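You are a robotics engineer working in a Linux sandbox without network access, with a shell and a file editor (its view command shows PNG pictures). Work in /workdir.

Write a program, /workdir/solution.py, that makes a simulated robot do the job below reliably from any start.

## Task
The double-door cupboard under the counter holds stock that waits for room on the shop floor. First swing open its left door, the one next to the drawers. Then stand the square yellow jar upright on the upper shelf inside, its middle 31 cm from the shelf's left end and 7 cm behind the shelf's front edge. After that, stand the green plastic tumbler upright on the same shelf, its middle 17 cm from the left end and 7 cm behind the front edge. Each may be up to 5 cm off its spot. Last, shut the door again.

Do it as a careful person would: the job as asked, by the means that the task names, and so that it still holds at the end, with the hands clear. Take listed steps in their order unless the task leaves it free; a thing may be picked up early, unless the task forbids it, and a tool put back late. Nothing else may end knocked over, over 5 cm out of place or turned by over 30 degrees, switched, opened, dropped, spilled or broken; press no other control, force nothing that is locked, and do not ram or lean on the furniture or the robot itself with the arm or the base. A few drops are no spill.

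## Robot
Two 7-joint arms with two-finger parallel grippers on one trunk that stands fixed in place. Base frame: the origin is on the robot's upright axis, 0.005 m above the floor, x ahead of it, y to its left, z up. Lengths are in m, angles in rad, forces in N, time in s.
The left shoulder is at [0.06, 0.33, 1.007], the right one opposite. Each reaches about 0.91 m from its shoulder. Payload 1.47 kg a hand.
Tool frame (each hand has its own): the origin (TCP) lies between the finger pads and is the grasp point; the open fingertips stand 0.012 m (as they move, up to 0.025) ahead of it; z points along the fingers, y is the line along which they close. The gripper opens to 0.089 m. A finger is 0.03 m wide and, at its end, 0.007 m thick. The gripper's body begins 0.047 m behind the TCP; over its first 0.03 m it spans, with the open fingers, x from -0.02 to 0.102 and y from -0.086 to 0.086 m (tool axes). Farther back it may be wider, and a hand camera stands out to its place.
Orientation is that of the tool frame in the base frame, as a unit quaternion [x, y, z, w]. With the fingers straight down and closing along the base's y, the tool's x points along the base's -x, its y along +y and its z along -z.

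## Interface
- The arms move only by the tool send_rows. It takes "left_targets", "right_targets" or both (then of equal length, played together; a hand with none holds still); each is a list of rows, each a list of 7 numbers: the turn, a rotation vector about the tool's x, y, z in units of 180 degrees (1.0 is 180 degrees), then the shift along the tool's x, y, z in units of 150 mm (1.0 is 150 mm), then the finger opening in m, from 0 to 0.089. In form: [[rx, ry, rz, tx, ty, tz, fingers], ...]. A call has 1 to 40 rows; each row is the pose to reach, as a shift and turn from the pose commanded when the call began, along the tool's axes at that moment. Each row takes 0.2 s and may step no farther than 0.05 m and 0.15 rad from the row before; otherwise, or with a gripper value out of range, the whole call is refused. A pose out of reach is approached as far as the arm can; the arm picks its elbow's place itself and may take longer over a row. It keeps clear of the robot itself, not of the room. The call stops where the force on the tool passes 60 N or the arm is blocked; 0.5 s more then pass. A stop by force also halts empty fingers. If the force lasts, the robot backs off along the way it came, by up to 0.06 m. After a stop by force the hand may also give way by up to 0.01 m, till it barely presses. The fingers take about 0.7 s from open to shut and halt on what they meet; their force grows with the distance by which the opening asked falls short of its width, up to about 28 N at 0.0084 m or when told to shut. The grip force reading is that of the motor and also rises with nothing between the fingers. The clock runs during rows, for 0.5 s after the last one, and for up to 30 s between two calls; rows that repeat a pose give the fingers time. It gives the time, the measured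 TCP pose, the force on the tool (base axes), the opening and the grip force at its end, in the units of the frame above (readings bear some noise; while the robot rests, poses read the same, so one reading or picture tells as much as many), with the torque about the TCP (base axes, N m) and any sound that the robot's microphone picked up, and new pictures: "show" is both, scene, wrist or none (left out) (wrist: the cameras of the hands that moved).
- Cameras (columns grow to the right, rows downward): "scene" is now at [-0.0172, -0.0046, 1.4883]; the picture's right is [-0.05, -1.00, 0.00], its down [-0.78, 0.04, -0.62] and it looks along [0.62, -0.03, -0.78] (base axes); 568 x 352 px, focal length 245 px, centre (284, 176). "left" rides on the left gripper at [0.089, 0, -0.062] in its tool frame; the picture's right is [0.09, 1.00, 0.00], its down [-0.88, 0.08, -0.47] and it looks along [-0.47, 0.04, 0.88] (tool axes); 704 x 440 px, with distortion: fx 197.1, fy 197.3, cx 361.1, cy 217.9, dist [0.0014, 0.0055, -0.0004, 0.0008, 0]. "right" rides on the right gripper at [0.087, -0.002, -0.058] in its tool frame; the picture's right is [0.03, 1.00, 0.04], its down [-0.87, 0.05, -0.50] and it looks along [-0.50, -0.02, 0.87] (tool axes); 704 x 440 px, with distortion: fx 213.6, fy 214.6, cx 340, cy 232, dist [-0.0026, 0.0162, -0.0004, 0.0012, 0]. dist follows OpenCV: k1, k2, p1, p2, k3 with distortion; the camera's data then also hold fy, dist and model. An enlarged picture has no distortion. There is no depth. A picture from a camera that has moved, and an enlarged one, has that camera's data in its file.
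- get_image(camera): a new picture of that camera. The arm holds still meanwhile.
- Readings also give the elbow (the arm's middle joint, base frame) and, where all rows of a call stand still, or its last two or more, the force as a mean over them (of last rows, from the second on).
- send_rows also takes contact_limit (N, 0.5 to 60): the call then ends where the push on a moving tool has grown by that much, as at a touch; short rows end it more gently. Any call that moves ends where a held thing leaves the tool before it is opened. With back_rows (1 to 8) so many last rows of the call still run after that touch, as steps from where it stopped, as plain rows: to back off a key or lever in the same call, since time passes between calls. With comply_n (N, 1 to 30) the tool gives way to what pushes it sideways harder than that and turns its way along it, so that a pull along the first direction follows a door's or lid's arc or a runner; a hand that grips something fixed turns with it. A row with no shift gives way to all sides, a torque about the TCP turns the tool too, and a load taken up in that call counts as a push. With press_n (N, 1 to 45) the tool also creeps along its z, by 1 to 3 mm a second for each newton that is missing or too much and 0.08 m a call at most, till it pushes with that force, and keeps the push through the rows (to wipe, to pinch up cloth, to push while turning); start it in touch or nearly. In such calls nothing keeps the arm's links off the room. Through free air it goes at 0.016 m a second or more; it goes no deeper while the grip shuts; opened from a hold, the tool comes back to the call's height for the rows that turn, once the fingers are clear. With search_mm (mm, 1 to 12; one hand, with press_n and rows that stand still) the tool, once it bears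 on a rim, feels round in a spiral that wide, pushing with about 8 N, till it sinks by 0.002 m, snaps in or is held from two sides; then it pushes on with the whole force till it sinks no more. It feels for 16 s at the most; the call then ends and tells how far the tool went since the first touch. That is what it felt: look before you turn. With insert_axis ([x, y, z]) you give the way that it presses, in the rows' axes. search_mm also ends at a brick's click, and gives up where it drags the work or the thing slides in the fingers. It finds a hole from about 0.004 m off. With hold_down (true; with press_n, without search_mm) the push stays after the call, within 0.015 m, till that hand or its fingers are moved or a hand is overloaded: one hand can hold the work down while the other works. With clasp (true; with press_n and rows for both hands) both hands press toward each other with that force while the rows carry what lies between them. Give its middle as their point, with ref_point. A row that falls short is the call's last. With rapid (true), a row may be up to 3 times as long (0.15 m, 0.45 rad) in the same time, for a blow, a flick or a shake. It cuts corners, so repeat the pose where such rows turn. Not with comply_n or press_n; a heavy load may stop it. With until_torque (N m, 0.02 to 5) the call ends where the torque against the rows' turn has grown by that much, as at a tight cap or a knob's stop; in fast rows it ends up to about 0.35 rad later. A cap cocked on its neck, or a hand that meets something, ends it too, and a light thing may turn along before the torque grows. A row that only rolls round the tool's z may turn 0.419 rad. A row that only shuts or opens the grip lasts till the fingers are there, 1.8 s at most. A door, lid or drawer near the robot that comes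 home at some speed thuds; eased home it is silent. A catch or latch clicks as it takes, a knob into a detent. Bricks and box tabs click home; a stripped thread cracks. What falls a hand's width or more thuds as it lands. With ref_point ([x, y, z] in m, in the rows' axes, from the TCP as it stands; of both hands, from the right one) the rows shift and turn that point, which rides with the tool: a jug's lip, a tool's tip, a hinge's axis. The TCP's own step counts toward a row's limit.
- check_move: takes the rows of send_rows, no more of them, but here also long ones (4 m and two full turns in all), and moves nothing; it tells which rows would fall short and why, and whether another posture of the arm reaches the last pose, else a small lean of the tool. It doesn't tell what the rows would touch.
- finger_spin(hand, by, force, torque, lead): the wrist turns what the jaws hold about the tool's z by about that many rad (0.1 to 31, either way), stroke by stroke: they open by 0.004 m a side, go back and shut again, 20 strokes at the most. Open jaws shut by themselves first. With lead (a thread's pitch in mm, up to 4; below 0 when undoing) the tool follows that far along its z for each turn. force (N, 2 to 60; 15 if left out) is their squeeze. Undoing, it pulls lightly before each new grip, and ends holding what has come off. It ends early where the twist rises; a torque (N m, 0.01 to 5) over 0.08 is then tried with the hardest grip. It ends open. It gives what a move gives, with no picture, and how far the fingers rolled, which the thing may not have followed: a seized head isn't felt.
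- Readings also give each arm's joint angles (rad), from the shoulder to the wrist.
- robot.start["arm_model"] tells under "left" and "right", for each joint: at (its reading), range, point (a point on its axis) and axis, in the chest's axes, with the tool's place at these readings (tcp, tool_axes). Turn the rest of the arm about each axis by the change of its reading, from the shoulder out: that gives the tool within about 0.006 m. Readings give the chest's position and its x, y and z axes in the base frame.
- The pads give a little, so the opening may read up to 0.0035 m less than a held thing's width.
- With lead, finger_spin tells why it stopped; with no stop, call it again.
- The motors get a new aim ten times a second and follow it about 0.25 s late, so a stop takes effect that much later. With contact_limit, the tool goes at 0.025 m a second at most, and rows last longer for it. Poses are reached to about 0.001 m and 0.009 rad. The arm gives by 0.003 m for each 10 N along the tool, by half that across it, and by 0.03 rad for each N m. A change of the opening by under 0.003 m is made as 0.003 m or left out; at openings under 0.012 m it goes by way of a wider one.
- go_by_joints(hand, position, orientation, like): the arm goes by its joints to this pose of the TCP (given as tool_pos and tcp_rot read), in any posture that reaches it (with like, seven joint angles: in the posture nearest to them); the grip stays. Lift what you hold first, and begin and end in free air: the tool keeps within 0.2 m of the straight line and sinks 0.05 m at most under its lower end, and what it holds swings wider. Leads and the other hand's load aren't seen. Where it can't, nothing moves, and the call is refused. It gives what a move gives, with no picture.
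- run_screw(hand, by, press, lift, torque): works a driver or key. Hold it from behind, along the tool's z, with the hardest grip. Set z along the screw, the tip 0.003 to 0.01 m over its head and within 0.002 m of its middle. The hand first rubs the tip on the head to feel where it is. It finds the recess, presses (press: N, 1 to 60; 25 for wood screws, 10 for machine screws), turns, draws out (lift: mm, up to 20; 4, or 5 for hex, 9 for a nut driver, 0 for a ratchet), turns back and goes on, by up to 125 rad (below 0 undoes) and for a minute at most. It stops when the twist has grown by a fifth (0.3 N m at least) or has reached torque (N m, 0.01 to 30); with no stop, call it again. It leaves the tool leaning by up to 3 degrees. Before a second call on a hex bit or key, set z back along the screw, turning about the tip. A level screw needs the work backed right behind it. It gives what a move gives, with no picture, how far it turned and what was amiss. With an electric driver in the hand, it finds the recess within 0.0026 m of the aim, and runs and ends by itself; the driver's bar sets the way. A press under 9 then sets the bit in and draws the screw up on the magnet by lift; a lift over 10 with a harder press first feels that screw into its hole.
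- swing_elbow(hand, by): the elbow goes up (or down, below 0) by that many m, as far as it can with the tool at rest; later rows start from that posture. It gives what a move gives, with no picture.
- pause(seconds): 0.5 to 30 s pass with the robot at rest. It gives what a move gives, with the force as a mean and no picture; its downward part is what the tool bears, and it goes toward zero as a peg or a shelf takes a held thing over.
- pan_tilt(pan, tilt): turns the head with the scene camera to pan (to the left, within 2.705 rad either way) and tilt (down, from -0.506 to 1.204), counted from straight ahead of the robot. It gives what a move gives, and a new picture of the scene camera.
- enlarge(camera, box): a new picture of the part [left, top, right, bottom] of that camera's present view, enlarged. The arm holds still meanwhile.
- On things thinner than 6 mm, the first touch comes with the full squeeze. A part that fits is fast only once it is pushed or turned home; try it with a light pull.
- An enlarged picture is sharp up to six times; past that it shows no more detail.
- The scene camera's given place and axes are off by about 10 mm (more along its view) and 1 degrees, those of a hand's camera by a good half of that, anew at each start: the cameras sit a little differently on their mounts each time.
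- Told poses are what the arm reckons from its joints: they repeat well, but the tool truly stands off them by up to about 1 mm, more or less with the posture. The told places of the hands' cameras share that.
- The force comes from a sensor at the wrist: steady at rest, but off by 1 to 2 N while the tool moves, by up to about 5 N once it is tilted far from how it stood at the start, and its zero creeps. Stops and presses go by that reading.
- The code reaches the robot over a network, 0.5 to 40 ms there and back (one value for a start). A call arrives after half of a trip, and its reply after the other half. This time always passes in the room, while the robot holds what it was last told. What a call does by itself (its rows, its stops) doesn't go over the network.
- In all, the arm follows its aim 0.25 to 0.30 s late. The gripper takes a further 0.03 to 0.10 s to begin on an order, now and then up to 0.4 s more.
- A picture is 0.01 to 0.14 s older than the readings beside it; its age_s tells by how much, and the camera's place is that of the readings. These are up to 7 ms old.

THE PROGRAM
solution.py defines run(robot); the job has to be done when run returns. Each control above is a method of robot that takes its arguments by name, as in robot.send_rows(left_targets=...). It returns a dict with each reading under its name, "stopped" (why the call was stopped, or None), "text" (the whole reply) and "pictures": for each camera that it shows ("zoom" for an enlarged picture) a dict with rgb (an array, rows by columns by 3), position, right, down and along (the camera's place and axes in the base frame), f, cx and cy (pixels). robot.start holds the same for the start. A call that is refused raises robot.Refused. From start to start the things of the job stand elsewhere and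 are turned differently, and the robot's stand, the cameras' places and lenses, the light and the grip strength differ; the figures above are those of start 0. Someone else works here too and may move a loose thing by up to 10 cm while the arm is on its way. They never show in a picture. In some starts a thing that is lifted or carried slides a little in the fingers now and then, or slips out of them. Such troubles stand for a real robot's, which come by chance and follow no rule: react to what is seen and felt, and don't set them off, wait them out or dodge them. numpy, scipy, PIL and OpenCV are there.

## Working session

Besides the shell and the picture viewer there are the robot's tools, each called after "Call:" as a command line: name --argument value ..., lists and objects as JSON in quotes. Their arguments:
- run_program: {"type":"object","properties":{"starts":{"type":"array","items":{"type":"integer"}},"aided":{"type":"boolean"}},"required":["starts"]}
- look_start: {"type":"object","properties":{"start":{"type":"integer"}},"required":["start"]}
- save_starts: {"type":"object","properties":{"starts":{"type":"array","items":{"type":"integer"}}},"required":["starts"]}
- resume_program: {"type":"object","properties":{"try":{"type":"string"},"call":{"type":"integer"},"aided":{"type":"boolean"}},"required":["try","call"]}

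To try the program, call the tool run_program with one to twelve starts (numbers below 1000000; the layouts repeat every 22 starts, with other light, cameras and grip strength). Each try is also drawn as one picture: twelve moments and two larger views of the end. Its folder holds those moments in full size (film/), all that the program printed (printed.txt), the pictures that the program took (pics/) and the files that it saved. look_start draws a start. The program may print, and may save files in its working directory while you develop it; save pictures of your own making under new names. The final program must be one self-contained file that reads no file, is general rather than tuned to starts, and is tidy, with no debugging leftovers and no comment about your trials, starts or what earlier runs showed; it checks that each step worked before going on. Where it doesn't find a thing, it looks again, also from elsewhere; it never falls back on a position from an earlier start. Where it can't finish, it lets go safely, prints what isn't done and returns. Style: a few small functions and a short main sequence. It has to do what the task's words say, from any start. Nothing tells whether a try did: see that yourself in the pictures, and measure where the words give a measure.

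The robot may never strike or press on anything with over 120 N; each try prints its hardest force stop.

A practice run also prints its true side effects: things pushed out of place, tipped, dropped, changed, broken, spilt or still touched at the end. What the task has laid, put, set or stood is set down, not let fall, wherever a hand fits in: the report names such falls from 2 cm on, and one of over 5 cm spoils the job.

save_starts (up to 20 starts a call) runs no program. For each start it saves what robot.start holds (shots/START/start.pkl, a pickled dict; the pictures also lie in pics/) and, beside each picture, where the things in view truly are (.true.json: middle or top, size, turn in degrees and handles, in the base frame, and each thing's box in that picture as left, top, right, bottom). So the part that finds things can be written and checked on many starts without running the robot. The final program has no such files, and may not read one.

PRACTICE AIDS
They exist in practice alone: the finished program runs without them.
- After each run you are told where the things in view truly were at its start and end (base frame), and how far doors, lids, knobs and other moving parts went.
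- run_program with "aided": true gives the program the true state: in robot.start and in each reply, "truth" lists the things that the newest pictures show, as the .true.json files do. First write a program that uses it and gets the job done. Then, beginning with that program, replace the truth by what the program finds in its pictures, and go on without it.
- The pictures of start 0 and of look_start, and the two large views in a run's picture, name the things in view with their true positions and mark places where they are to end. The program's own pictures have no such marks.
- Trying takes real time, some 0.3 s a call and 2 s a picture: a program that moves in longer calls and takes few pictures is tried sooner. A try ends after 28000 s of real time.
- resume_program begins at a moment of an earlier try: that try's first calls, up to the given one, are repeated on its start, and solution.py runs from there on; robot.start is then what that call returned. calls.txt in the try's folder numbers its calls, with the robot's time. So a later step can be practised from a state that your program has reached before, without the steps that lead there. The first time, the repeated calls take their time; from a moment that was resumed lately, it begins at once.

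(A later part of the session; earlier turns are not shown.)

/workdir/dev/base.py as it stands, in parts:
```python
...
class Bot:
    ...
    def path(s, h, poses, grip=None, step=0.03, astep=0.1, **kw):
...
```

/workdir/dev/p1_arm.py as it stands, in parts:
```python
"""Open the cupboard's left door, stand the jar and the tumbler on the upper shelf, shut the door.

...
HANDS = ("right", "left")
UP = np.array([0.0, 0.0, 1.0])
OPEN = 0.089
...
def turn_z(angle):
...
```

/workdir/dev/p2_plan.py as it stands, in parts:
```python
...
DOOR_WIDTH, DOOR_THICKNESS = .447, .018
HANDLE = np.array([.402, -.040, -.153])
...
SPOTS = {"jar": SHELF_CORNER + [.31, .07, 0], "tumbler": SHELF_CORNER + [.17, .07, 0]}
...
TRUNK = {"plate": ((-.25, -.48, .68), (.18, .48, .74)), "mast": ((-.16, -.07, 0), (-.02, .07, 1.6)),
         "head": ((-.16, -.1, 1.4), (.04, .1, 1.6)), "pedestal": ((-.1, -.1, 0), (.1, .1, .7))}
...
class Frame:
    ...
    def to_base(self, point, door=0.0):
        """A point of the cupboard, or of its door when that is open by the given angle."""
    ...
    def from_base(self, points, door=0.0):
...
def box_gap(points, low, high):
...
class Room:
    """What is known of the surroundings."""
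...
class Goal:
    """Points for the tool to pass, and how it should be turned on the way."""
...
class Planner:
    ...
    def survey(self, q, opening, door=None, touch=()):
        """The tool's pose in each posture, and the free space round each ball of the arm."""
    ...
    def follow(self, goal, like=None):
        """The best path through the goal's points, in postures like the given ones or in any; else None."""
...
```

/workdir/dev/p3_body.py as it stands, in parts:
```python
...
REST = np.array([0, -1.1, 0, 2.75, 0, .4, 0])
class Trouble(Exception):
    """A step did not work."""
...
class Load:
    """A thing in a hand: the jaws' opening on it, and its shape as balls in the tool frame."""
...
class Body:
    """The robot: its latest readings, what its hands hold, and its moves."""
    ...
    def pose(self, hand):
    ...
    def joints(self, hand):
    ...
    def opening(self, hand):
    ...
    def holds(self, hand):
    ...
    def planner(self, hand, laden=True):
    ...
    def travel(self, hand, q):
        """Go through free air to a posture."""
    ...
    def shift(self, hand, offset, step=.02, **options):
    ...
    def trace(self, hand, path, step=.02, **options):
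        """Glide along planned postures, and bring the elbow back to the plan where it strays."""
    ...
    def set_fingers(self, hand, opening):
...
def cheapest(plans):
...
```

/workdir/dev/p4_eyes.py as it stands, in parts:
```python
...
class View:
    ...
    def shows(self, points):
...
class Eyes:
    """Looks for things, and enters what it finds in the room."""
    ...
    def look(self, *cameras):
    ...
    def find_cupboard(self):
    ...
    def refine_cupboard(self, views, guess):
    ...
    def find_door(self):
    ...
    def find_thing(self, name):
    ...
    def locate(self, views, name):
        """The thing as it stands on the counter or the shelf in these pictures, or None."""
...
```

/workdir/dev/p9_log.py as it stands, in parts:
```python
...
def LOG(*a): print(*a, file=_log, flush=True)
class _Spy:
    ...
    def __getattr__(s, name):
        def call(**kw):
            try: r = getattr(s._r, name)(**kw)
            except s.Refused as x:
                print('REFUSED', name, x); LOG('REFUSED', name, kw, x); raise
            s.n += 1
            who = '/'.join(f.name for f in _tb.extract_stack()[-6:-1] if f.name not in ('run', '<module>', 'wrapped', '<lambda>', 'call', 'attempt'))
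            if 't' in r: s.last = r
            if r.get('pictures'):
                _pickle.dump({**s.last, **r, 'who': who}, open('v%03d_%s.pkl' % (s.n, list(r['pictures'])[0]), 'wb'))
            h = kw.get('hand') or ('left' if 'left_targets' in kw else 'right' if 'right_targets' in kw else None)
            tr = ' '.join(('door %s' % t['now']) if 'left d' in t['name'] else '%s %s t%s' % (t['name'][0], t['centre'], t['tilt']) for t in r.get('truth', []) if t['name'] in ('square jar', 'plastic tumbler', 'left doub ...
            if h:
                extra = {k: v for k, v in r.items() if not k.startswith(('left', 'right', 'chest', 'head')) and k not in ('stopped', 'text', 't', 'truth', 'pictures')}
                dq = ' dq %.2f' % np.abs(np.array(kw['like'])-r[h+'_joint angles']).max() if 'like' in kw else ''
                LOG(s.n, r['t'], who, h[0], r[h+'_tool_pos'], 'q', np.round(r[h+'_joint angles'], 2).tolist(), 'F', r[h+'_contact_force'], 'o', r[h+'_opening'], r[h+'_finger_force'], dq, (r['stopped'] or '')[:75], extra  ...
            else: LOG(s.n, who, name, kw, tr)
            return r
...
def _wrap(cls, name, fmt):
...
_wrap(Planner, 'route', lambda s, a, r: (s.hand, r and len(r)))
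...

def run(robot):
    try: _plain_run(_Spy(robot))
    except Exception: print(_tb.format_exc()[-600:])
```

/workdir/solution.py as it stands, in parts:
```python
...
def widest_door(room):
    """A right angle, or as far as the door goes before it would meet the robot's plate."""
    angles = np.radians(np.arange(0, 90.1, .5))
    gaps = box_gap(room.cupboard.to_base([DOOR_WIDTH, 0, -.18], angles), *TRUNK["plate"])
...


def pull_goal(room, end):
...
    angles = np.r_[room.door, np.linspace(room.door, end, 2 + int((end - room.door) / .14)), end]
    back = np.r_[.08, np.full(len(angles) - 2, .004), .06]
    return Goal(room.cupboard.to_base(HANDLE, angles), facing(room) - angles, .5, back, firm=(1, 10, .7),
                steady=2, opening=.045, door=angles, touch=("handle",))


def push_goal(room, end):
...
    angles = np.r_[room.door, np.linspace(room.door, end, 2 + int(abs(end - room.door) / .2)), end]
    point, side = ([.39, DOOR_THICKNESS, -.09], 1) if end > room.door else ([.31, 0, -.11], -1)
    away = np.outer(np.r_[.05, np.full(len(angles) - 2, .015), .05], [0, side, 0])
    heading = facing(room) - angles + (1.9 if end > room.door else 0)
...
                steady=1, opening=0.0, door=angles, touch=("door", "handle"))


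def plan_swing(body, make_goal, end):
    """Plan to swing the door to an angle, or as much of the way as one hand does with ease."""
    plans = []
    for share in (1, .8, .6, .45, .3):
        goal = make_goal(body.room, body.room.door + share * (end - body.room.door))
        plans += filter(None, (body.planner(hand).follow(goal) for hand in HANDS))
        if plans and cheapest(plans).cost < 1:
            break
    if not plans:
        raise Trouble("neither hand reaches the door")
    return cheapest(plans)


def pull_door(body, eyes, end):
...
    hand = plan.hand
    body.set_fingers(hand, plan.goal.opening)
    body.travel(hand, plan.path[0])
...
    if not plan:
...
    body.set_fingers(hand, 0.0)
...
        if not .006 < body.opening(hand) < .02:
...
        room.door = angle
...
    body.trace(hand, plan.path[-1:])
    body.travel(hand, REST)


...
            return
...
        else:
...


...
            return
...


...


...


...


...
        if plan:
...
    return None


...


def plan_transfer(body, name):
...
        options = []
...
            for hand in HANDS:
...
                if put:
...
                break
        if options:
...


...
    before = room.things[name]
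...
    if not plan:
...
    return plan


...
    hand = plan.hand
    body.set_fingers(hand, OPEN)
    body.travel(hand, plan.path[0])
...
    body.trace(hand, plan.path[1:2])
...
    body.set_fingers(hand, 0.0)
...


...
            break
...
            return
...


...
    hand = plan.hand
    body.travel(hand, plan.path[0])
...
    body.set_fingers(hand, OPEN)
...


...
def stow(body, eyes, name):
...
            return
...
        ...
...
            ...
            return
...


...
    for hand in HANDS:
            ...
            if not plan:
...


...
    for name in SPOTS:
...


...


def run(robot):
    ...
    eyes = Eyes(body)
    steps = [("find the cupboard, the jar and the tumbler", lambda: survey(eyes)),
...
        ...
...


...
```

```bash
cd /workdir/dev && cat > p5_job.py <<'E'


# ---------------------------------------------------------------- the door

def facing(room):
    return room.cupboard.turn + np.pi / 2


def widest_door(room):
    """A right angle, or as far as the door goes before it would meet the robot's plate."""
    angles = np.radians(np.arange(0, 90.1, .5))
    gaps = box_gap(room.cupboard.to_base([DOOR_WIDTH, 0, -.18], angles), *TRUNK["plate"])
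    return angles[np.minimum.accumulate(gaps) > .007].max(initial=0)


def pull_goal(room, end):
    """Before the handle, along its arc, and back from it."""
    angles = np.r_[room.door, np.linspace(room.door, end, 2 + int((end - room.door) / .14)), end]
    back = np.r_[.08, np.full(len(angles) - 2, .004), .06]
    return Goal(room.cupboard.to_base(HANDLE, angles), facing(room) - angles, .5, back, firm=(1, 10, .7),
                steady=2, opening=.045, door=angles, touch=("handle",))


def push_goal(room, end):
    """The shut fingertips off the door's inner or outer face, along its arc, and off it again."""
    angles = np.r_[room.door, np.linspace(room.door, end, 2 + int(abs(end - room.door) / .2)), end]
    point, side = ([.39, DOOR_THICKNESS, -.09], 1) if end > room.door else ([.31, 0, -.11], -1)
    away = np.outer(np.r_[.05, np.full(len(angles) - 2, .015), .05], [0, side, 0])
    heading = facing(room) - angles + (1.9 if end > room.door else 0)
    return Goal(room.cupboard.to_base(point + away, angles), heading, .7, [.012], firm=(.4, .4, .3),
                steady=1, opening=0.0, door=angles, touch=("door", "handle"))


def plan_swing(body, make_goal, end):
    """Plan to swing the door to an angle, or as much of the way as one hand does with ease."""
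    plans = []
    for share in (1, .8, .6, .45, .3):
        goal = make_goal(body.room, body.room.door + share * (end - body.room.door))
        plans += filter(None, (body.planner(hand).follow(goal) for hand in HANDS))
        if plans and cheapest(plans).cost < 1:
            break
    if not plans:
        raise Trouble("neither hand reaches the door")
    return cheapest(plans)


def pull_door(body, eyes, end):
    room, plan = body.room, plan_swing(body, pull_goal, end)
    hand = plan.hand
    body.set_fingers(hand, plan.goal.opening)
    body.travel(hand, plan.path[0])
    if room.door == 0:
        eyes.refine_cupboard(eyes.look(hand), room.cupboard)
    angles = np.minimum(plan.goal.door, widest_door(room))
    goal = replace(plan.goal, points=room.cupboard.to_base(HANDLE, angles), door=angles)
    plan = body.planner(hand).follow(goal, plan.path)
    if not plan:
        raise Trouble("the handle is not where it seemed to be")
    body.trace(hand, plan.path[:2], step=.01, contact_limit=10)
    body.set_fingers(hand, 0.0)
    for q, angle in zip(plan.path[2:-1], angles[2:]):
        if not .006 < body.opening(hand) < .02:
            raise Trouble("the handle is not between the fingers")
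        body.trace(hand, [q], step=.012)
        room.door = angle
    body.set_fingers(hand, goal.opening)
    body.trace(hand, plan.path[-1:])
    body.travel(hand, REST)


def push_door(body, end):
    room, plan = body.room, plan_swing(body, push_goal, end)
    hand = plan.hand
    body.set_fingers(hand, 0.0)
    body.travel(hand, plan.path[0])
    for q, angle in zip(plan.path[1:-1], plan.goal.door[1:]):
        body.trace(hand, [q], step=.005, contact_limit=20)
        room.door = angle
    if room.door < .1:
        body.shift(hand, turn_z(facing(room)) @ [.04, 0, 0], step=.002, contact_limit=10)
        room.door = 0.0
    body.trace(hand, plan.path[-1:])
    body.travel(hand, REST)


def open_door(body, eyes):
    for _ in range(5):
        angle, widest = eyes.find_door(), widest_door(body.room)
        if angle > widest - .1:
            return
        if angle < .35:
            pull_door(body, eyes, widest)
        else:
            push_door(body, widest)
    raise Trouble("the door does not stay open")


def shut_door(body, eyes):
    for _ in range(5):
        if eyes.find_door() == 0:
            return
        push_door(body, .05)
    raise Trouble("the door does not stay shut")


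# ---------------------------------------------------------------- the jar and the tumbler

GRIP_DEPTH = {"jar": .04, "tumbler": .032}


def grip_goal(name, thing, heading, pitch, offsets, **options):
    """A way through points that lie by (back, up) off the place where the fingers hold the thing."""
    back, up = np.add(offsets, (thing.width / 2 - .03, -GRIP_DEPTH[name])).T
    points = thing.top + np.outer(up - back * np.tan(pitch), UP)
    return Goal(points, heading, pitch, back / np.cos(pitch), touch=(name,), **options)


def pick_goal(room, name, heading, pitch):
    """Before the thing, over it, down round it in two moves, and up; the jar is taken by two of its faces."""
    thing, over = room.things[name], GRIP_DEPTH[name] + .03
    if name == "tumbler":
        return grip_goal(name, thing, heading, pitch, [(.11, over + .02), (.025, over), (.025, 0), (0, 0), (0, over)])
    heading += (thing.turn - heading + np.pi / 4) % (np.pi / 2) - np.pi / 4
    return grip_goal(name, thing, heading, pitch, [(.11, over + .02), (.015, over), (0, over - .02), (0, 0), (0, over)],
                     firm=(30, 60, 60))


def put_goal(room, name, thing, foot, pitch):
    """Before the place, over it, down on it, and back from it."""
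    return grip_goal(name, replace(thing, foot=foot), facing(room), pitch, [(.1, .08), (0, .045), (0, 0), (.08, .04)])


def plan_pick(body, hand, name, pitch):
    x, y, _ = body.room.things[name].foot - body.arms[hand].points[0]
    headings = np.arctan2(y, x) + np.array([-1, 1] if name == "jar" else [0]) * np.pi / 4
    return cheapest(body.planner(hand).follow(pick_goal(body.room, name, heading, pitch)) for heading in headings)


def plan_put(body, hand, name, thing, places, pitch):
    """A plan for the first of the places that the hand reaches; the later ones count as worse."""
    for rank, place in enumerate(places):
        plan = body.planner(hand, laden=False).follow(
            put_goal(body.room, name, thing, body.room.cupboard.to_base(place), pitch))
        if plan:
            return replace(plan, cost=plan.cost + rank)
    return None


def free_places(room, name):
    """Places along the counter's front that are clear of the other things, the middle ones first."""
    places = [(x, .07, 0) for x in (.25, .35, .15, .45, .05, .55)]
    return [place for place in places if all(other == name or np.linalg.norm(room.cupboard.to_base(place) - thing.foot) > .16
                                             for other, thing in room.things.items())]


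def plan_transfer(body, name):
    """Plans to pick a thing up and to put it on its spot, or else on a handier place of the counter."""
    for places in (SPOTS[name] + [[0, 0, 0], [0, -.012, 0], [.015, -.02, 0]], free_places(body.room, name)):
        options = []
        for pitch in (.45, .62, .3):
            for hand in HANDS:
                pick = plan_pick(body, hand, name, pitch)
                put = pick and plan_put(body, hand, name, body.room.things[name], places, pitch)
                if put:
                    options.append((pick.cost + put.cost, pick, put))
            if any(cost < 1.5 for cost, _, _ in options):
                break
        if options:
            return min(options, key=lambda option: option[0])[1:]
    raise Trouble(f"neither hand reaches the {name}")


def aim_again(body, eyes, name, plan):
    """Look at the things from where the hand is now, and fit the plan to what that shows."""
    room, views = body.room, eyes.look(plan.hand)
    before = room.things[name]
    seen = {other: eyes.locate(views, other) for other in SPOTS if not on_spot(room, other)}
    if not seen[name] or np.linalg.norm(seen[name].foot - before.foot) > .02:
        raise Trouble(f"the {name} is no longer where it was")
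    plan = body.planner(plan.hand).follow(pick_goal(room, name, plan.goal.heading, plan.goal.pitch), plan.path)
    if not plan:
        raise Trouble(f"the way to the {name} is not clear")
    return plan


def pick_up(body, eyes, name, plan):
    hand = plan.hand
    body.set_fingers(hand, OPEN)
    body.travel(hand, plan.path[0])
    plan = aim_again(body, eyes, name, plan)
    body.trace(hand, plan.path[1:2])
    plan = aim_again(body, eyes, name, plan)
    body.trace(hand, plan.path[2:4], step=.004, contact_limit=5)
    eyes.look(hand)
    body.set_fingers(hand, 0.0)
    thing, (tcp, axes) = body.room.things[name], body.pose(hand)
    if abs(body.opening(hand) - thing.width) > .012:
        raise Trouble(f"the fingers did not close on the {name}")
    balls = [(*((thing.foot + z * UP - tcp) @ axes), .055) for z in (.03, thing.height - .04)]
    body.loads[hand] = Load(name, body.room.things.pop(name), body.opening(hand), balls)
    body.trace(hand, plan.path[4:], step=.01)


def lower(body, hand):
    """Lower the load until it meets something twice at the same height."""
    for depth in (.06, .03, .03):
        height = body.pose(hand)[0][2]
        if not body.shift(hand, -depth * UP, step=.002, contact_limit=3):
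            break
        if height - body.pose(hand)[0][2] < .003:
            return
    raise Trouble("nothing takes the weight")


def put_down(body, plan):
    hand = plan.hand
    body.travel(hand, plan.path[0])
    body.trace(hand, plan.path[1:2], step=.005, contact_limit=8)
    if not body.holds(hand):
        raise Trouble(f"the {body.loads[hand].name} has left the fingers")
    lower(body, hand)
    body.set_fingers(hand, OPEN)
    del body.loads[hand]
    body.trace(hand, plan.path[3:], step=.008)


def on_spot(room, name):
    return name in room.things and np.linalg.norm(room.cupboard.from_base(room.things[name].foot) - SPOTS[name]) < .038


def stow(body, eyes, name):
    for _ in range(3):
        for other in SPOTS:
            if not on_spot(body.room, other):
                eyes.find_thing(other)
        if on_spot(body.room, name):
            return
        pick, put = plan_transfer(body, name)
        pick_up(body, eyes, name, pick)
        put_down(body, put)
        if not eyes.locate(eyes.look(put.hand), name):
            body.trace(put.hand, put.path[:1])
            eyes.locate(eyes.look(put.hand), name)
        body.travel(put.hand, REST)
        if on_spot(body.room, name):
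            return
    raise Trouble(f"the {name} does not stand on its spot")


# ---------------------------------------------------------------- the job

def clear_hands(body):
    """Stand what is held on the counter, let go, back off and bring both arms to rest."""
    for hand in HANDS:
        if body.holds(hand):
            load, pitch = body.loads[hand], -np.arcsin(body.pose(hand)[1][2, 2])
            plan = plan_put(body, hand, load.name, load.thing, free_places(body.room, load.name), pitch)
            if not plan:
                raise Trouble(f"there is no place to put the {load.name} down")
            put_down(body, plan)
        body.loads.pop(hand, None)
        if body.planner(hand).survey(body.joints(hand), body.opening(hand))[2].min() < .01:
            if .004 < body.opening(hand) < OPEN - .003:
                body.set_fingers(hand, min(body.opening(hand) + .035, OPEN))
            body.shift(hand, -.08 * body.pose(hand)[1][:, 2], step=.005, contact_limit=10)
        body.travel(hand, REST)
        if body.grip[hand] != OPEN:
            body.set_fingers(hand, OPEN)


def attempt(body, step, tries):
    """Try a step, from clear hands, until it works."""
    for _ in range(tries):
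        try:
            clear_hands(body)
            step()
            return True
        except Trouble as trouble:
            print("Trouble:", trouble)
    return False


def run(robot):
    body = Body(robot, Room())
    eyes = Eyes(body)
    steps = [("find the cupboard", eyes.find_cupboard),
             ("open the left door", lambda: open_door(body, eyes)),
             ("stand the jar on the shelf", lambda: stow(body, eyes, "jar")),
             ("stand the tumbler on the shelf", lambda: stow(body, eyes, "tumbler")),
             ("shut the door", lambda: shut_door(body, eyes))]
    while steps and attempt(body, steps[0][1], tries=6):
        del steps[0]
    if steps:
        attempt(body, lambda: None, tries=2)
        print("Not done:", "; ".join(title for title, _ in steps))
E
python3 - <<'E'
s=open('/workdir/dev/p5_job.py').read()
s=s.replace('''def attempt(body''','''def survey(eyes):
    if eyes.room.cupboard is None:
        eyes.find_cupboard()
    for name in SPOTS:
        eyes.find_thing(name)


def attempt(body''').replace('("find the cupboard", eyes.find_cupboard)','("find the cupboard, the jar and the tumbler", lambda: survey(eyes))')
open('/workdir/dev/p5_job.py','w').write(s)
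s=open('/workdir/dev/p9_log.py').read()
s=s.replace('''
def run(robot):''','''_wrap(Eyes, 'locate', lambda s, a, r: (a[1], r and (r.foot, round(r.width, 4), round(r.height, 4), round(np.degrees(r.turn), 1))))
_wrap(Eyes, 'refine_cupboard', lambda s, a, r: (r, s.room.cupboard, s.mounts.ravel().round(4).tolist()))
def _wrapf(name, fmt):
    f = globals()[name]
    def wrapped(*a, **k):
        r = f(*a, **k); LOG('   ', name, fmt(a, r)); return r
    globals()[name] = wrapped
_wrapf('fit_thing', lambda a, r: '%s %s q%.2f' % (a[1], r[0].foot, r[1]))
_wrapf('door_angle', lambda a, r: '%.1f -> %s' % (np.degrees(a[2]), r and round(float(np.degrees(r)), 1)))
_print = print
def print(*a, **k):
    if 'file' in k: return _print(*a, **k)
    _print(' '.join(map(str, a))[:110] if a[0] == 'Trouble:' else ' '.join(map(str, a))); LOG('!!!', *a)

def run(robot):''').replace("                if r['stopped'] and 'contact_limit' not in kw: print('STOP', s.n, who, r['stopped'], extra)\n","").replace("'<lambda>')","'<lambda>', 'call', 'attempt')").replace("[-5:-1]","[-6:-1]")
open('/workdir/dev/p9_log.py','w').write(s)
E
cat > build.sh <<'E'
cd /workdir/dev; cat p1_arm.py p2_plan.py p3_body.py p4_eyes.py p5_job.py $1 > ../solution.py; python3 -m py_compile ../solution.py; wc -l ../solution.py
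E
sh build.sh p9_log.py
```

```text
1163 ../solution.py
```

Call:
run_program --starts '[13,14,15,16]' --aided true

```text
start 13: the program ran to its end; ended at 201 s after 118 calls; force stops 0; side effects: none; picture: runs/011_start13/film.png
truly, at the start (base frame, m): left double base unit door middle [0.713, -0.15, 0.512], turned to 0.0 degrees (shut 0.0, open 108.0); square jar middle [0.536, -0.522, 0.964], turned -47.0 degrees; plastic tumbler middle [0.661, -0.296, 0.955], turned 27.0 degrees
truly, at the end (base frame, m): left double base unit door middle [0.713, -0.15, 0.512], turned to -0.0 degrees (shut 0.0, open 108.0); square jar middle [0.71, -0.293, 0.584], turned -124.0 degrees; top double base unit shelf top [0.769, -0.511, 0.522], turned -133.0 degrees; plastic tumbler middle [0.805, -0.192, 0.575], turned -14.0 degrees
truly, parts that move: left double base unit door turns from 0 (shut) to 108 (open) degrees: 0 at the start, 0 to 90.5 on the way, -0 at the end; right double base unit door turns from 0 (shut) to 108 (open) degrees: 0 at the start, 0 to 0 on the way, 0 at the end; shop scale tare button slides from 0 (shut) to 2 (open) mm: -0 at the start, -0 to -0 on the way, -0 at the end

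start 14: the program ran to its end; ended at 200 s after 118 calls; force stops 0; side effects: none; picture: runs/011_start14/film.png
truly, at the start (base frame, m): left double base unit door middle [0.644, 0.011, 0.508], turned to 0.0 degrees (shut 0.0, open 108.0); square jar middle [0.734, -0.334, 0.956], turned -137.0 degrees; plastic tumbler middle [0.775, 0.156, 0.954], turned 13.0 degrees
truly, at the end (base frame, m): left double base unit door middle [0.644, 0.011, 0.508], turned to -0.0 degrees (shut 0.0, open 108.0); square jar middle [0.737, -0.099, 0.576], turned 180.0 degrees; top double base unit shelf top [0.924, -0.224, 0.518], turned -92.0 degrees; plastic tumbler middle [0.741, 0.039, 0.574], turned 20.0 degrees
truly, parts that move: left double base unit door turns from 0 (shut) to 108 (open) degrees: 0 at the start, 0 to 90 on the way, -0 at the end; right double base unit door turns from 0 (shut) to 108 (open) degrees: 0 at the start, 0 to 0 on the way, 0 at the end; shop scale tare button slides from 0 (shut) to 2 (open) mm: -0 at the start, -0 to -0 on the way, -0 at the end; top drawer slides from 0 (shut) to 475 (open) mm: 0 at the start, 0 to 0 on the way, 0 at the end

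start 15: the program ran to its end; ended at 212 s after 125 calls; force stops 0; side effects: none; picture: runs/011_start15/film.png
truly, at the start (base frame, m): left double base unit door middle [0.672, -0.036, 0.507], turned to 0.0 degrees (shut 0.0, open 108.0); square jar middle [0.662, -0.284, 0.954], turned 105.0 degrees; plastic tumbler middle [0.796, -0.147, 0.951], turned 31.0 degrees
truly, at the end (base frame, m): left double base unit door middle [0.672, -0.036, 0.507], turned to -0.0 degrees (shut 0.0, open 108.0); square jar middle [0.677, -0.18, 0.574], turned 123.0 degrees; top double base unit shelf top [0.751, -0.393, 0.516], turned -130.0 degrees; plastic tumbler middle [0.767, -0.074, 0.571], turned -15.0 degrees; shop scale tare button middle [0.52, -0.643, 0.96], slid to -0.0 (shut 0.0, open 0.002)
truly, parts that move: left double base unit door turns from 0 (shut) to 108 (open) degrees: 0 at the start, 0 to 90.1 on the way, -0 at the end; shop scale tare button slides from 0 (shut) to 2 (open) mm: -0 at the start, -0 to -0 on the way, -0 at the end; right double base unit door turns from 0 (shut) to 108 (open) degrees: 0 at the start, 0 to 0 on the way, 0 at the end

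start 16: the program ran to its end; ended at 200 s after 118 calls; force stops 0; side effects: none; picture: runs/011_start16/film.png
truly, at the start (base frame, m): left double base unit door middle [0.659, -0.027, 0.502], turned to 0.0 degrees (shut 0.0, open 108.0); square jar middle [0.692, -0.341, 0.948], turned -51.0 degrees; plastic tumbler middle [0.681, -0.112, 0.95], turned 20.0 degrees
truly, at the end (base frame, m): left double base unit door middle [0.659, -0.027, 0.502], turned to -0.0 degrees (shut 0.0, open 108.0); square jar middle [0.745, -0.141, 0.568], turned -88.0 degrees; plastic tumbler middle [0.759, -0.002, 0.57], turned -16.0 degrees
truly, parts that move: left double base unit door turns from 0 (shut) to 108 (open) degrees: 0 at the start, 0 to 89.9 on the way, -0 at the end; right double base unit door turns from 0 (shut) to 108 (open) degrees: 0 at the start, 0 to 0 on the way, 0 at the end; shop scale tare button slides from 0 (shut) to 2 (open) mm: -0 at the start, -0 to -0 on the way, -0 at the end
```

```bash
cd /workdir/runs && ls 011_start13 | grep -v pkl | tr '\n' ' '; cat 011_*/printed.txt; sed 's/q \[[^]]*\]//; s/stopped in row.*as much as/TOUCH/; s/{.stopped_row.*}//' 011_start13/log.txt | grep -v "get_image\|route" | cut -c1-175 | sed -n '1,125p'
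```

```text
calls.txt film film.png log.txt pics printed.txt solution.py 1 3.5 clear_hands/travel/go r [0.4241, -0.3302, 1.1906]  F [-0.7, -1.6, -2.1] o 0.0889 0.1  dq 0.01   door 0.0 s [0.536, -0.522, 0.964] t0 p [0.661, -0.296, 0.955] t0
2 6.8 clear_hands/travel/go l [0.4244, 0.2993, 1.1887]  F [0.6, 0.1, -0.1] o 0.0889 0.2  dq 0.00   door 0.0 s [0.536, -0.522, 0.964] t0 p [0.661, -0.296, 0.955] t0
3 7.8 clear_hands/travel/go l [0.4241, 0.3297, 1.1901]  F [0.1, 0.0, 0.0] o 0.0889 0.0  dq 0.00   door 0.0 s [0.536, -0.522, 0.964] t0 p [0.661, -0.296, 0.955] t0
    refine_cupboard (True, Frame(origin=array([0.862, 0.019, 0.903]), turn=np.float64(-2.327010401927854)), [-0.0056, -0.0002, 0.0201, 0.0019, 0.0058, -0.0071, 0.0011, -0.0009
    fit_thing jar [ 0.536 -0.524  0.903] q1.02
    locate ('jar', (array([ 0.536, -0.524,  0.903]), np.float64(0.0771), np.float64(0.124), np.float64(-47.2))) 1.6s
    fit_thing tumbler [ 0.661 -0.296  0.903] q0.98
    locate ('tumbler', (array([ 0.661, -0.296,  0.903]), np.float64(0.0779), np.float64(0.1051), np.float64(-4.5))) 1.2s
    door_angle 0.0 -> 0.0
    follow ('right', ('handle',), 0.5, 90, None) 1.7s
    follow ('left', ('handle',), 0.5, 90, 0.59) 0.9s
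14 17.7 open_door/pull_door/set_fingers l [0.4246, 0.3303, 1.1902]  F [0.1, 0.1, 0.0] o 0.0452 0.0    door 0.0 s [0.536, -0.522, 0.964] t0 p [0.661, -0.296, 0.955] t0
15 20.0 open_door/pull_door/travel/go l [0.5333, 0.0548, 0.9724]  F [0.3, 0.6, 0.1] o 0.0452 0.0  dq 0.10   door 0.0 s [0.536, -0.522, 0.964] t0 p [0.661, -0.296, 0.955] t0
16 22.1 open_door/pull_door/travel/go l [0.5276, -0.1798, 0.7851]  F [0.3, 0.4, 0.0] o 0.0452 0.0  dq 0.01   door 0.0 s [0.536, -0.522, 0.964] t0 p [0.661, -0.296, 0.955] t0
    refine_cupboard (True, Frame(origin=array([0.862, 0.019, 0.904]), turn=np.float64(-2.3285233723726684)), [-0.0064, -0.0003, 0.0197, 0.0017, 0.0067, -0.0061, 0.0013, -0.001
    follow ('left', ('handle',), 0.5, 90, 0.57) 0.1s
18 24.8 open_door/pull_door/trace/glide l [0.5298, -0.1756, 0.7776]  F [0.2, 0.1, 0.1] o 0.0452 0.0    door 0.0 s [0.536, -0.522, 0.964] t0 p [0.661, -0.296, 0.955] t0
19 25.9 open_door/pull_door/trace/go l [0.5298, -0.1756, 0.778]  F [0.3, 0.2, 0.1] o 0.0452 0.1  dq 0.01   door 0.0 s [0.536, -0.522, 0.964] t0 p [0.661, -0.296, 0.955] t0
20 29.6 open_door/pull_door/trace/glide l [0.5549, -0.2416, 0.7528]  F [0.2, 0.5, 0.1] o 0.0452 0.0    door 0.0 s [0.536, -0.522, 0.964] t0 p [0.661, -0.296, 0.955] t0
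21 30.9 open_door/pull_door/set_fingers l [0.5546, -0.2416, 0.7527]  F [-0.1, -0.1, 0.4] o 0.0117 27.7    door 0.0 s [0.536, -0.522, 0.964] t0 p [0.661, -0.296, 0.955] t0
22 32.5 open_door/pull_door/trace/glide l [0.5239, -0.2012, 0.7524]  F [2.1, -1.8, 0.2] o 0.0112 27.8    door 7.2 s [0.536, -0.522, 0.964] t0 p [0.661, -0.296, 0.955] t0
23 34.0 open_door/pull_door/trace/glide l [0.4966, -0.1531, 0.7526]  F [-0.1, -0.3, 2.5] o 0.0112 27.8    door 15.0 s [0.536, -0.522, 0.964] t0 p [0.661, -0.296, 0.955] t0
24 35.6 open_door/pull_door/trace/glide l [0.4773, -0.105, 0.7525]  F [0.1, 0.0, 3.2] o 0.0112 28.0    door 22.3 s [0.536, -0.522, 0.964] t0 p [0.661, -0.296, 0.955] t0
25 36.5 open_door/pull_door/trace/go l [0.4772, -0.1047, 0.7524]  F [0.3, -0.1, 1.2] o 0.0112 28.2  dq 0.03   door 22.4 s [0.536, -0.522, 0.964] t0 p [0.661, -0.296, 0.955] t0
26 38.0 open_door/pull_door/trace/glide l [0.4639, -0.0541, 0.7525]  F [-1.4, 0.0, 0.7] o 0.0112 27.7    door 29.8 s [0.536, -0.522, 0.964] t0 p [0.661, -0.296, 0.955] t0
27 39.6 open_door/pull_door/trace/glide l [0.4572, -0.0016, 0.7523]  F [-2.2, 0.3, 2.4] o 0.0112 27.7    door 37.3 s [0.536, -0.522, 0.964] t0 p [0.661, -0.296, 0.955] t0
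28 41.1 open_door/pull_door/trace/glide l [0.4577, 0.0507, 0.7525]  F [-4.8, 0.2, 2.5] o 0.0109 28.3    door 44.7 s [0.536, -0.522, 0.964] t0 p [0.661, -0.296, 0.955] t0
29 42.1 open_door/pull_door/trace/go l [0.4577, 0.0512, 0.7524]  F [-3.0, 0.7, 0.2] o 0.0109 27.6  dq 0.03   door 44.7 s [0.536, -0.522, 0.964] t0 p [0.661, -0.296, 0.955] t0
30 43.6 open_door/pull_door/trace/glide l [0.4647, 0.1039, 0.7527]  F [-4.3, 0.8, 1.0] o 0.0109 27.9    door 52.3 s [0.536, -0.522, 0.964] t0 p [0.661, -0.296, 0.955] t0
31 45.2 open_door/pull_door/trace/glide l [0.4786, 0.155, 0.7529]  F [-9.5, 3.3, 1.9] o 0.0112 27.7    door 59.7 s [0.536, -0.522, 0.964] t0 p [0.661, -0.296, 0.955] t0
32 46.7 open_door/pull_door/trace/glide l [0.4998, 0.2042, 0.753]  F [-15.5, 8.0, 3.7] o 0.0112 27.9    door 67.3 s [0.536, -0.522, 0.964] t0 p [0.661, -0.296, 0.955] t0
33 48.3 open_door/pull_door/trace/glide l [0.5279, 0.2521, 0.7531]  F [-15.7, 10.5, 4.7] o 0.0112 27.9    door 75.2 s [0.536, -0.522, 0.964] t0 p [0.661, -0.296, 0.955] t0
34 49.9 open_door/pull_door/trace/glide l [0.561, 0.2942, 0.7534]  F [-16.3, 14.7, 5.3] o 0.0117 28.1    door 82.9 s [0.536, -0.522, 0.964] t0 p [0.661, -0.296, 0.955] t0
35 51.4 open_door/pull_door/trace/glide l [0.5991, 0.3306, 0.7534]  F [-11.6, 14.0, 3.9] o 0.0117 28.1    door 90.5 s [0.536, -0.522, 0.964] t0 p [0.661, -0.296, 0.955] t0
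36 53.2 open_door/pull_door/set_fingers l [0.5988, 0.3308, 0.7534]  F [0.1, 0.2, 0.0] o 0.0452 0.1    door 90.5 s [0.536, -0.522, 0.964] t0 p [0.661, -0.296, 0.955] t0
37 54.4 open_door/pull_door/trace/glide l [0.6089, 0.3597, 0.7857]  F [0.0, -0.2, 0.0] o 0.0452 0.0    door 90.5 s [0.536, -0.522, 0.964] t0 p [0.661, -0.296, 0.955] t0
38 56.4 open_door/pull_door/travel/go l [0.5829, 0.3901, 0.8826]  F [0.2, -0.2, -0.1] o 0.0452 0.1  dq 0.03   door 90.5 s [0.536, -0.522, 0.964] t0 p [0.661, -0.296, 0.955] t0
39 58.9 open_door/pull_door/travel/go l [0.4234, 0.3306, 1.1905]  F [0.2, 0.3, 0.5] o 0.0452 0.0  dq 0.00   door 90.5 s [0.536, -0.522, 0.964] t0 p [0.661, -0.296, 0.955] t0
    door_angle 90.0 -> 90.0
41 60.5 clear_hands/set_fingers l [0.4241, 0.3298, 1.1908]  F [0.1, 0.2, 0.0] o 0.0889 0.0    door 90.5 s [0.536, -0.522, 0.964] t0 p [0.661, -0.296, 0.955] t0
    fit_thing jar [ 0.536 -0.523  0.904] q1.00
    locate ('jar', (array([ 0.536, -0.523,  0.904]), np.float64(0.0765), np.float64(0.1243), np.float64(-46.6))) 2.1s
    fit_thing tumbler [ 0.66  -0.296  0.903] q0.99
    locate ('tumbler', (array([ 0.66 , -0.296,  0.903]), np.float64(0.0779), np.float64(0.1046), np.float64(-10.9))) 0.7s
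    follow ('right', ('jar',), 0.45, None, 0.41) 0.3s
    follow ('right', ('jar',), 0.45, None, 0.35) 0.6s
    follow ('right', ('jar',), 0.45, None, 0.45) 0.5s
    follow ('left', ('jar',), 0.45, None, None) 0.0s
    follow ('left', ('jar',), 0.45, None, None) 0.0s
48 65.0 stow/pick_up/set_fingers r [0.4242, -0.3302, 1.1905]  F [-0.9, -1.7, -2.1] o 0.0889 0.1    door 90.5 s [0.536, -0.522, 0.964] t0 p [0.661, -0.296, 0.955] t0
49 67.7 stow/pick_up/travel/go r [0.4498, -0.6042, 1.0781]  F [-2.0, 0.2, -1.0] o 0.0889 0.0  dq 0.03   door 90.5 s [0.536, -0.522, 0.964] t0 p [0.661, -0.296, 0.955] t0
    fit_thing jar [ 0.535 -0.523  0.904] q0.99
    locate ('jar', (array([ 0.535, -0.523,  0.904]), np.float64(0.0762), np.float64(0.1243), np.float64(42.7))) 0.7s
    fit_thing tumbler [ 0.659 -0.299  0.904] q0.98
    locate ('tumbler', (array([ 0.659, -0.299,  0.904]), np.float64(0.0779), np.float64(0.1058), np.float64(-2.2))) 0.2s
    follow ('right', ('jar',), 0.45, None, 0.35) 0.1s
51 70.2 stow/pick_up/trace/glide r [0.5179, -0.5387, 1.0577]  F [-2.0, -0.2, -0.9] o 0.0889 0.0    door 90.5 s [0.536, -0.522, 0.964] t0 p [0.661, -0.296, 0.955] t0
    fit_thing jar [ 0.536 -0.522  0.904] q0.84
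    locate ('jar', (array([ 0.536, -0.522,  0.904]), np.float64(0.0766), np.float64(0.1237), np.float64(42.9))) 0.7s
    fit_thing tumbler [ 0.659 -0.3    0.904] q0.97
    locate ('tumbler', (array([ 0.659, -0.3  ,  0.904]), np.float64(0.078), np.float64(0.1062), np.float64(-1.5))) 0.3s
    follow ('right', ('jar',), 0.45, None, 0.35) 0.1s
53 73.2 stow/pick_up/trace/glide r [0.53, -0.5274, 1.0375]  F [-1.7, 0.3, -1.0] o 0.0889 0.0    door 90.5 s [0.536, -0.522, 0.964] t0 p [0.661, -0.296, 0.955] t0
54 76.4 stow/pick_up/trace/glide r [0.5292, -0.5279, 0.9876]  F [-1.8, 0.3, -0.9] o 0.0889 0.0    door 90.5 s [0.536, -0.522, 0.964] t0 p [0.661, -0.296, 0.955] t0
55 77.5 stow/pick_up/trace/go r [0.5298, -0.5273, 0.9874]  F [-1.9, 0.4, -0.8] o 0.0889 0.0  dq 0.01   door 90.5 s [0.536, -0.522, 0.964] t0 p [0.661, -0.296, 0.955] t0
57 79.2 stow/pick_up/set_fingers r [0.5298, -0.5273, 0.9872]  F [-1.8, 0.6, -0.8] o 0.0775 28.1    door 90.5 s [0.536, -0.522, 0.964] t0 p [0.661, -0.296, 0.955] t0
58 81.4 stow/pick_up/trace/glide r [0.5292, -0.5281, 1.057]  F [-1.8, 0.0, -6.4] o 0.0775 28.2    door 90.5 s [0.535, -0.523, 1.034] t0 p [0.661, -0.296, 0.955] t0
59 83.4 stow/put_down/travel/go r [0.6261, -0.2429, 1.1521]  F [-1.3, -0.7, -7.2] o 0.0775 27.6  dq 0.01   door 90.5 s [0.634, -0.24, 1.128] t0 p [0.661, -0.296, 0.955] t0
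60 85.8 stow/put_down/travel/go r [0.604, -0.0747, 0.9606]  F [-0.9, -1.4, -7.6] o 0.0775 27.9  dq 0.01   door 90.5 s [0.612, -0.074, 0.937] t0 p [0.661, -0.296, 0.955] t0
61 87.2 stow/put_down/travel/go r [0.6002, -0.113, 0.7854]  F [-0.4, -1.7, -7.8] o 0.0775 28.1  dq 0.02   door 90.5 s [0.608, -0.115, 0.762] t0 p [0.661, -0.296, 0.955] t0
62 89.0 stow/put_down/travel/go r [0.6078, -0.1795, 0.7137]  F [0.2, -2.2, -8.0] o 0.0775 27.6  dq 0.01   door 90.5 s [0.615, -0.183, 0.69] t0 p [0.661, -0.296, 0.955] t0
63 90.7 stow/put_down/travel/go r [0.6195, -0.2333, 0.6874]  F [0.7, -2.8, -7.9] o 0.0775 27.4  dq 0.03   door 90.5 s [0.626, -0.238, 0.664] t0 p [0.661, -0.296, 0.955] t0
64 95.6 stow/put_down/trace/glide r [0.7029, -0.2882, 0.6527]  F [0.4, -2.5, -8.0] o 0.0775 28.2    door 90.5 s [0.71, -0.293, 0.629] t0 p [0.661, -0.296, 0.955] t0
65 101.3 put_down/lower/shift/glide r [0.7029, -0.2877, 0.6077]  F [0.6, -2.6, -6.6] o 0.0775 27.6  TOUCH was asked; the commanded pose now lies on the row's line, as far alon
66 102.4 put_down/lower/shift/glide r [0.7026, -0.2876, 0.6077]  F [0.2, -2.7, -5.6] o 0.0775 27.9  TOUCH was asked; the commanded pose now lies on the row's line, as far alon
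67 103.6 stow/put_down/set_fingers r [0.7036, -0.2882, 0.6076]  F [0.4, -2.3, -2.9] o 0.0889 0.0    door 90.5 s [0.71, -0.293, 0.584] t0 p [0.661, -0.296, 0.955] t0
68 106.5 stow/put_down/trace/glide r [0.636, -0.2431, 0.6479]  F [0.2, -2.5, -3.1] o 0.0889 0.1    door 90.5 s [0.71, -0.293, 0.584] t0 p [0.661, -0.296, 0.955] t0
    fit_thing jar [ 0.71  -0.293  0.524] q0.99
    locate ('jar', (array([ 0.71 , -0.293,  0.524]), np.float64(0.0766), np.float64(0.123), np.float64(-34.1))) 0.8s
70 109.2 stow/travel/go r [0.5793, -0.1443, 0.7294]  F [-0.3, -1.3, -1.6] o 0.0889 0.0  dq 0.01   door 90.5 s [0.71, -0.293, 0.584] t0 p [0.661, -0.296, 0.955] t0
71 111.0 stow/travel/go r [0.5274, -0.174, 0.9379]  F [-0.7, -0.5, -1.2] o 0.0889 0.1  dq 0.02   door 90.5 s [0.71, -0.293, 0.584] t0 p [0.661, -0.296, 0.955] t0
72 113.0 stow/travel/go r [0.4242, -0.3305, 1.1908]  F [-0.9, -1.6, -2.1] o 0.0889 0.1  dq 0.00   door 90.5 s [0.71, -0.293, 0.584] t0 p [0.661, -0.296, 0.955] t0
    fit_thing tumbler [ 0.66  -0.296  0.903] q0.98
    locate ('tumbler', (array([ 0.66 , -0.296,  0.903]), np.float64(0.078), np.float64(0.105), np.float64(-14.0))) 0.8s
    follow ('right', ('tumbler',), 0.45, None, 0.16) 0.3s
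    follow ('right', ('tumbler',), 0.45, None, 0.71) 0.2s
    follow ('left', ('tumbler',), 0.45, None, 0.2) 0.3s
    follow ('left', ('tumbler',), 0.45, None, None) 0.0s
    follow ('left', ('tumbler',), 0.45, None, None) 0.0s
    follow ('left', ('tumbler',), 0.45, None, None) 0.0s
76 115.5 stow/pick_up/set_fingers r [0.4245, -0.3302, 1.1909]  F [-0.8, -1.6, -2.1] o 0.0889 0.2    door 90.5 s [0.71, -0.293, 0.584] t0 p [0.661, -0.296, 0.955] t0
77 117.1 stow/pick_up/travel/go r [0.5417, -0.3025, 1.0582]  F [-0.8, -1.2, -2.2] o 0.0889 0.1  dq 0.03   door 90.5 s [0.71, -0.293, 0.584] t0 p [0.661, -0.296, 0.955] t0
    fit_thing tumbler [ 0.66  -0.297  0.904] q0.95
    locate ('tumbler', (array([ 0.66 , -0.297,  0.904]), np.float64(0.0781), np.float64(0.1054), np.float64(19.0))) 0.3s
    follow ('right', ('tumbler',), 0.45, None, 0.16) 0.1s
79 119.2 stow/pick_up/trace/glide r [0.6252, -0.2982, 1.0387]  F [-1.0, -1.3, -2.0] o 0.0889 0.2    door 90.5 s [0.71, -0.293, 0.584] t0 p [0.661, -0.296, 0.955] t0
    fit_thing tumbler [ 0.66  -0.296  0.904] q1.00
    locate ('tumbler', (array([ 0.66 , -0.296,  0.904]), np.float64(0.0779), np.float64(0.1053), np.float64(-25.1))) 0.3s
    follow ('right', ('tumbler',), 0.45, None, 0.16) 0.1s
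81 123.3 stow/pick_up/trace/glide r [0.6263, -0.298, 0.9772]  F [-1.0, -1.1, -2.4] o 0.0889 0.1    door 90.5 s [0.71, -0.293, 0.584] t0 p [0.661, -0.296, 0.955] t0
82 125.3 stow/pick_up/trace/glide r [0.6519, -0.2964, 0.9773]  F [-0.7, -1.6, -2.4] o 0.0889 0.2    door 90.5 s [0.71, -0.293, 0.584] t0 p [0.661, -0.296, 0.955] t0
84 127.4 stow/pick_up/set_fingers r [0.6519, -0.2965, 0.9777]  F [-1.0, -1.5, -2.2] o 0.0741 28.0    door 90.5 s [0.71, -0.293, 0.584] t0 p [0.661, -0.296, 0.955] t0
85 129.4 stow/pick_up/trace/glide r [0.6511, -0.2976, 1.0386]  F [-1.2, -1.5, -2.6] o 0.0741 27.6    door 90.5 s [0.71, -0.293, 0.584] t0 p [0.661, -0.297, 1.016] t0
86 131.2 stow/put_down/travel/go r [0.6661, -0.0543, 1.0155]  F [-1.0, -0.3, -2.0] o 0.0741 27.8  dq 0.01   door 90.5 s [0.71, -0.293, 0.584] t0 p [0.675, -0.051, 0.993] t0
87 132.6 stow/put_down/travel/go r [0.685, 0.0173, 0.8969]  F [-1.4, -0.9, -1.8] o 0.0741 27.4  dq 0.05   door 90.5 s [0.71, -0.293, 0.584] t0 p [0.694, 0.02, 0.874] t0
88 134.3 stow/put_down/travel/go r [0.7132, -0.0324, 0.7463]  F [-0.4, -2.1, -2.9] o 0.0741 27.5  dq 0.02   door 90.5 s [0.71, -0.293, 0.584] t0 p [0.722, -0.035, 0.724] t0
89 135.5 stow/put_down/travel/go r [0.7203, -0.1238, 0.6766]  F [1.0, -3.0, -3.1] o 0.0741 28.3  dq 0.00   door 90.5 s [0.71, -0.293, 0.584] t0 p [0.728, -0.13, 0.654] t0
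90 140.5 stow/put_down/trace/glide r [0.7982, -0.1857, 0.6413]  F [0.7, -2.2, -3.5] o 0.0741 28.1    door 90.5 s [0.71, -0.293, 0.584] t0 p [0.806, -0.192, 0.619] t0
91 145.9 put_down/lower/shift/glide r [0.7987, -0.1859, 0.5976]  F [0.5, -3.0, -2.5] o 0.0741 28.0  TOUCH was asked; the commanded pose now lies on the row's line, as far alon
92 147.0 put_down/lower/shift/glide r [0.7989, -0.1857, 0.5976]  F [0.5, -2.4, -2.4] o 0.0741 27.8  TOUCH was asked; the commanded pose now lies on the row's line, as far alon
93 148.3 stow/put_down/set_fingers r [0.7985, -0.1863, 0.5979]  F [0.7, -2.6, -3.2] o 0.0884 0.0    door 90.5 s [0.71, -0.293, 0.584] t0 p [0.805, -0.192, 0.575] t0
94 151.3 stow/put_down/trace/glide r [0.7352, -0.1373, 0.6362]  F [1.1, -2.7, -3.1] o 0.0884 0.0    door 90.5 s [0.71, -0.293, 0.584] t0 p [0.805, -0.192, 0.575] t0
    fit_thing tumbler [ 0.805 -0.191  0.524] q0.90
    locate ('tumbler', (array([ 0.805, -0.191,  0.524]), np.float64(0.0778), np.float64(0.1056), np.float64(-15.7))) 0.3s
96 153.6 stow/travel/go r [0.5996, -0.0821, 0.7364]  F [0.6, -1.6, -1.0] o 0.0884 0.1  dq 0.01   door 90.5 s [0.71, -0.293, 0.584] t0 p [0.805, -0.192, 0.575] t0
97 155.2 stow/travel/go r [0.5453, -0.1413, 0.8952]  F [-0.4, 0.0, -0.3] o 0.0884 0.0  dq 0.01   door 90.5 s [0.71, -0.293, 0.584] t0 p [0.805, -0.192, 0.575] t0
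98 157.2 stow/travel/go r [0.4242, -0.33, 1.1909]  F [-0.9, -1.6, -2.1] o 0.0889 0.0  dq 0.01   door 90.5 s [0.71, -0.293, 0.584] t0 p [0.805, -0.192, 0.575] t0
    door_angle 90.0 -> 90.0
    follow ('right', ('door', 'handle'), 0.7, 2, None) 0.7s
    follow ('left', ('door', 'handle'), 0.7, 2, 0.4) 0.8s
100 160.6 shut_door/push_door/set_fingers l [0.4241, 0.3299, 1.1905]  F [-0.1, 0.3, -0.1] o 0.0 22.5    door 90.5 s [0.71, -0.293, 0.584] t0 p [0.805, -0.192, 0.575] t0
101 163.7 shut_door/push_door/travel/go l [0.6659, 0.2944, 0.8361]  F [-0.1, -0.1, 0.3] o 0.0 22.5  dq 0.02   door 90.5 s [0.71, -0.293, 0.584] t0 p [0.805, -0.192, 0.575] t0
102 164.9 shut_door/push_door/travel/go l [0.6709, 0.2771, 0.8018]  F [-0.2, 0.3, -0.1] o 0.0 22.5  dq 0.03   door 90.5 s [0.71, -0.293, 0.584] t0 p [0.805, -0.192, 0.575] t0
103 166.9 shut_door/push_door/trace/glide l [0.6473, 0.2523, 0.8015]  F [0.3, 0.6, -0.1] o 0.0 23.1    door 89.6 s [0.71, -0.293, 0.584] t0 p [0.805, -0.192, 0.575] t0
104 169.9 shut_door/push_door/trace/glide l [0.6086, 0.2071, 0.8005]  F [0.3, 0.5, -0.1] o 0.0 22.4    door 78.6 s [0.71, -0.293, 0.584] t0 p [0.805, -0.192, 0.575] t0
```

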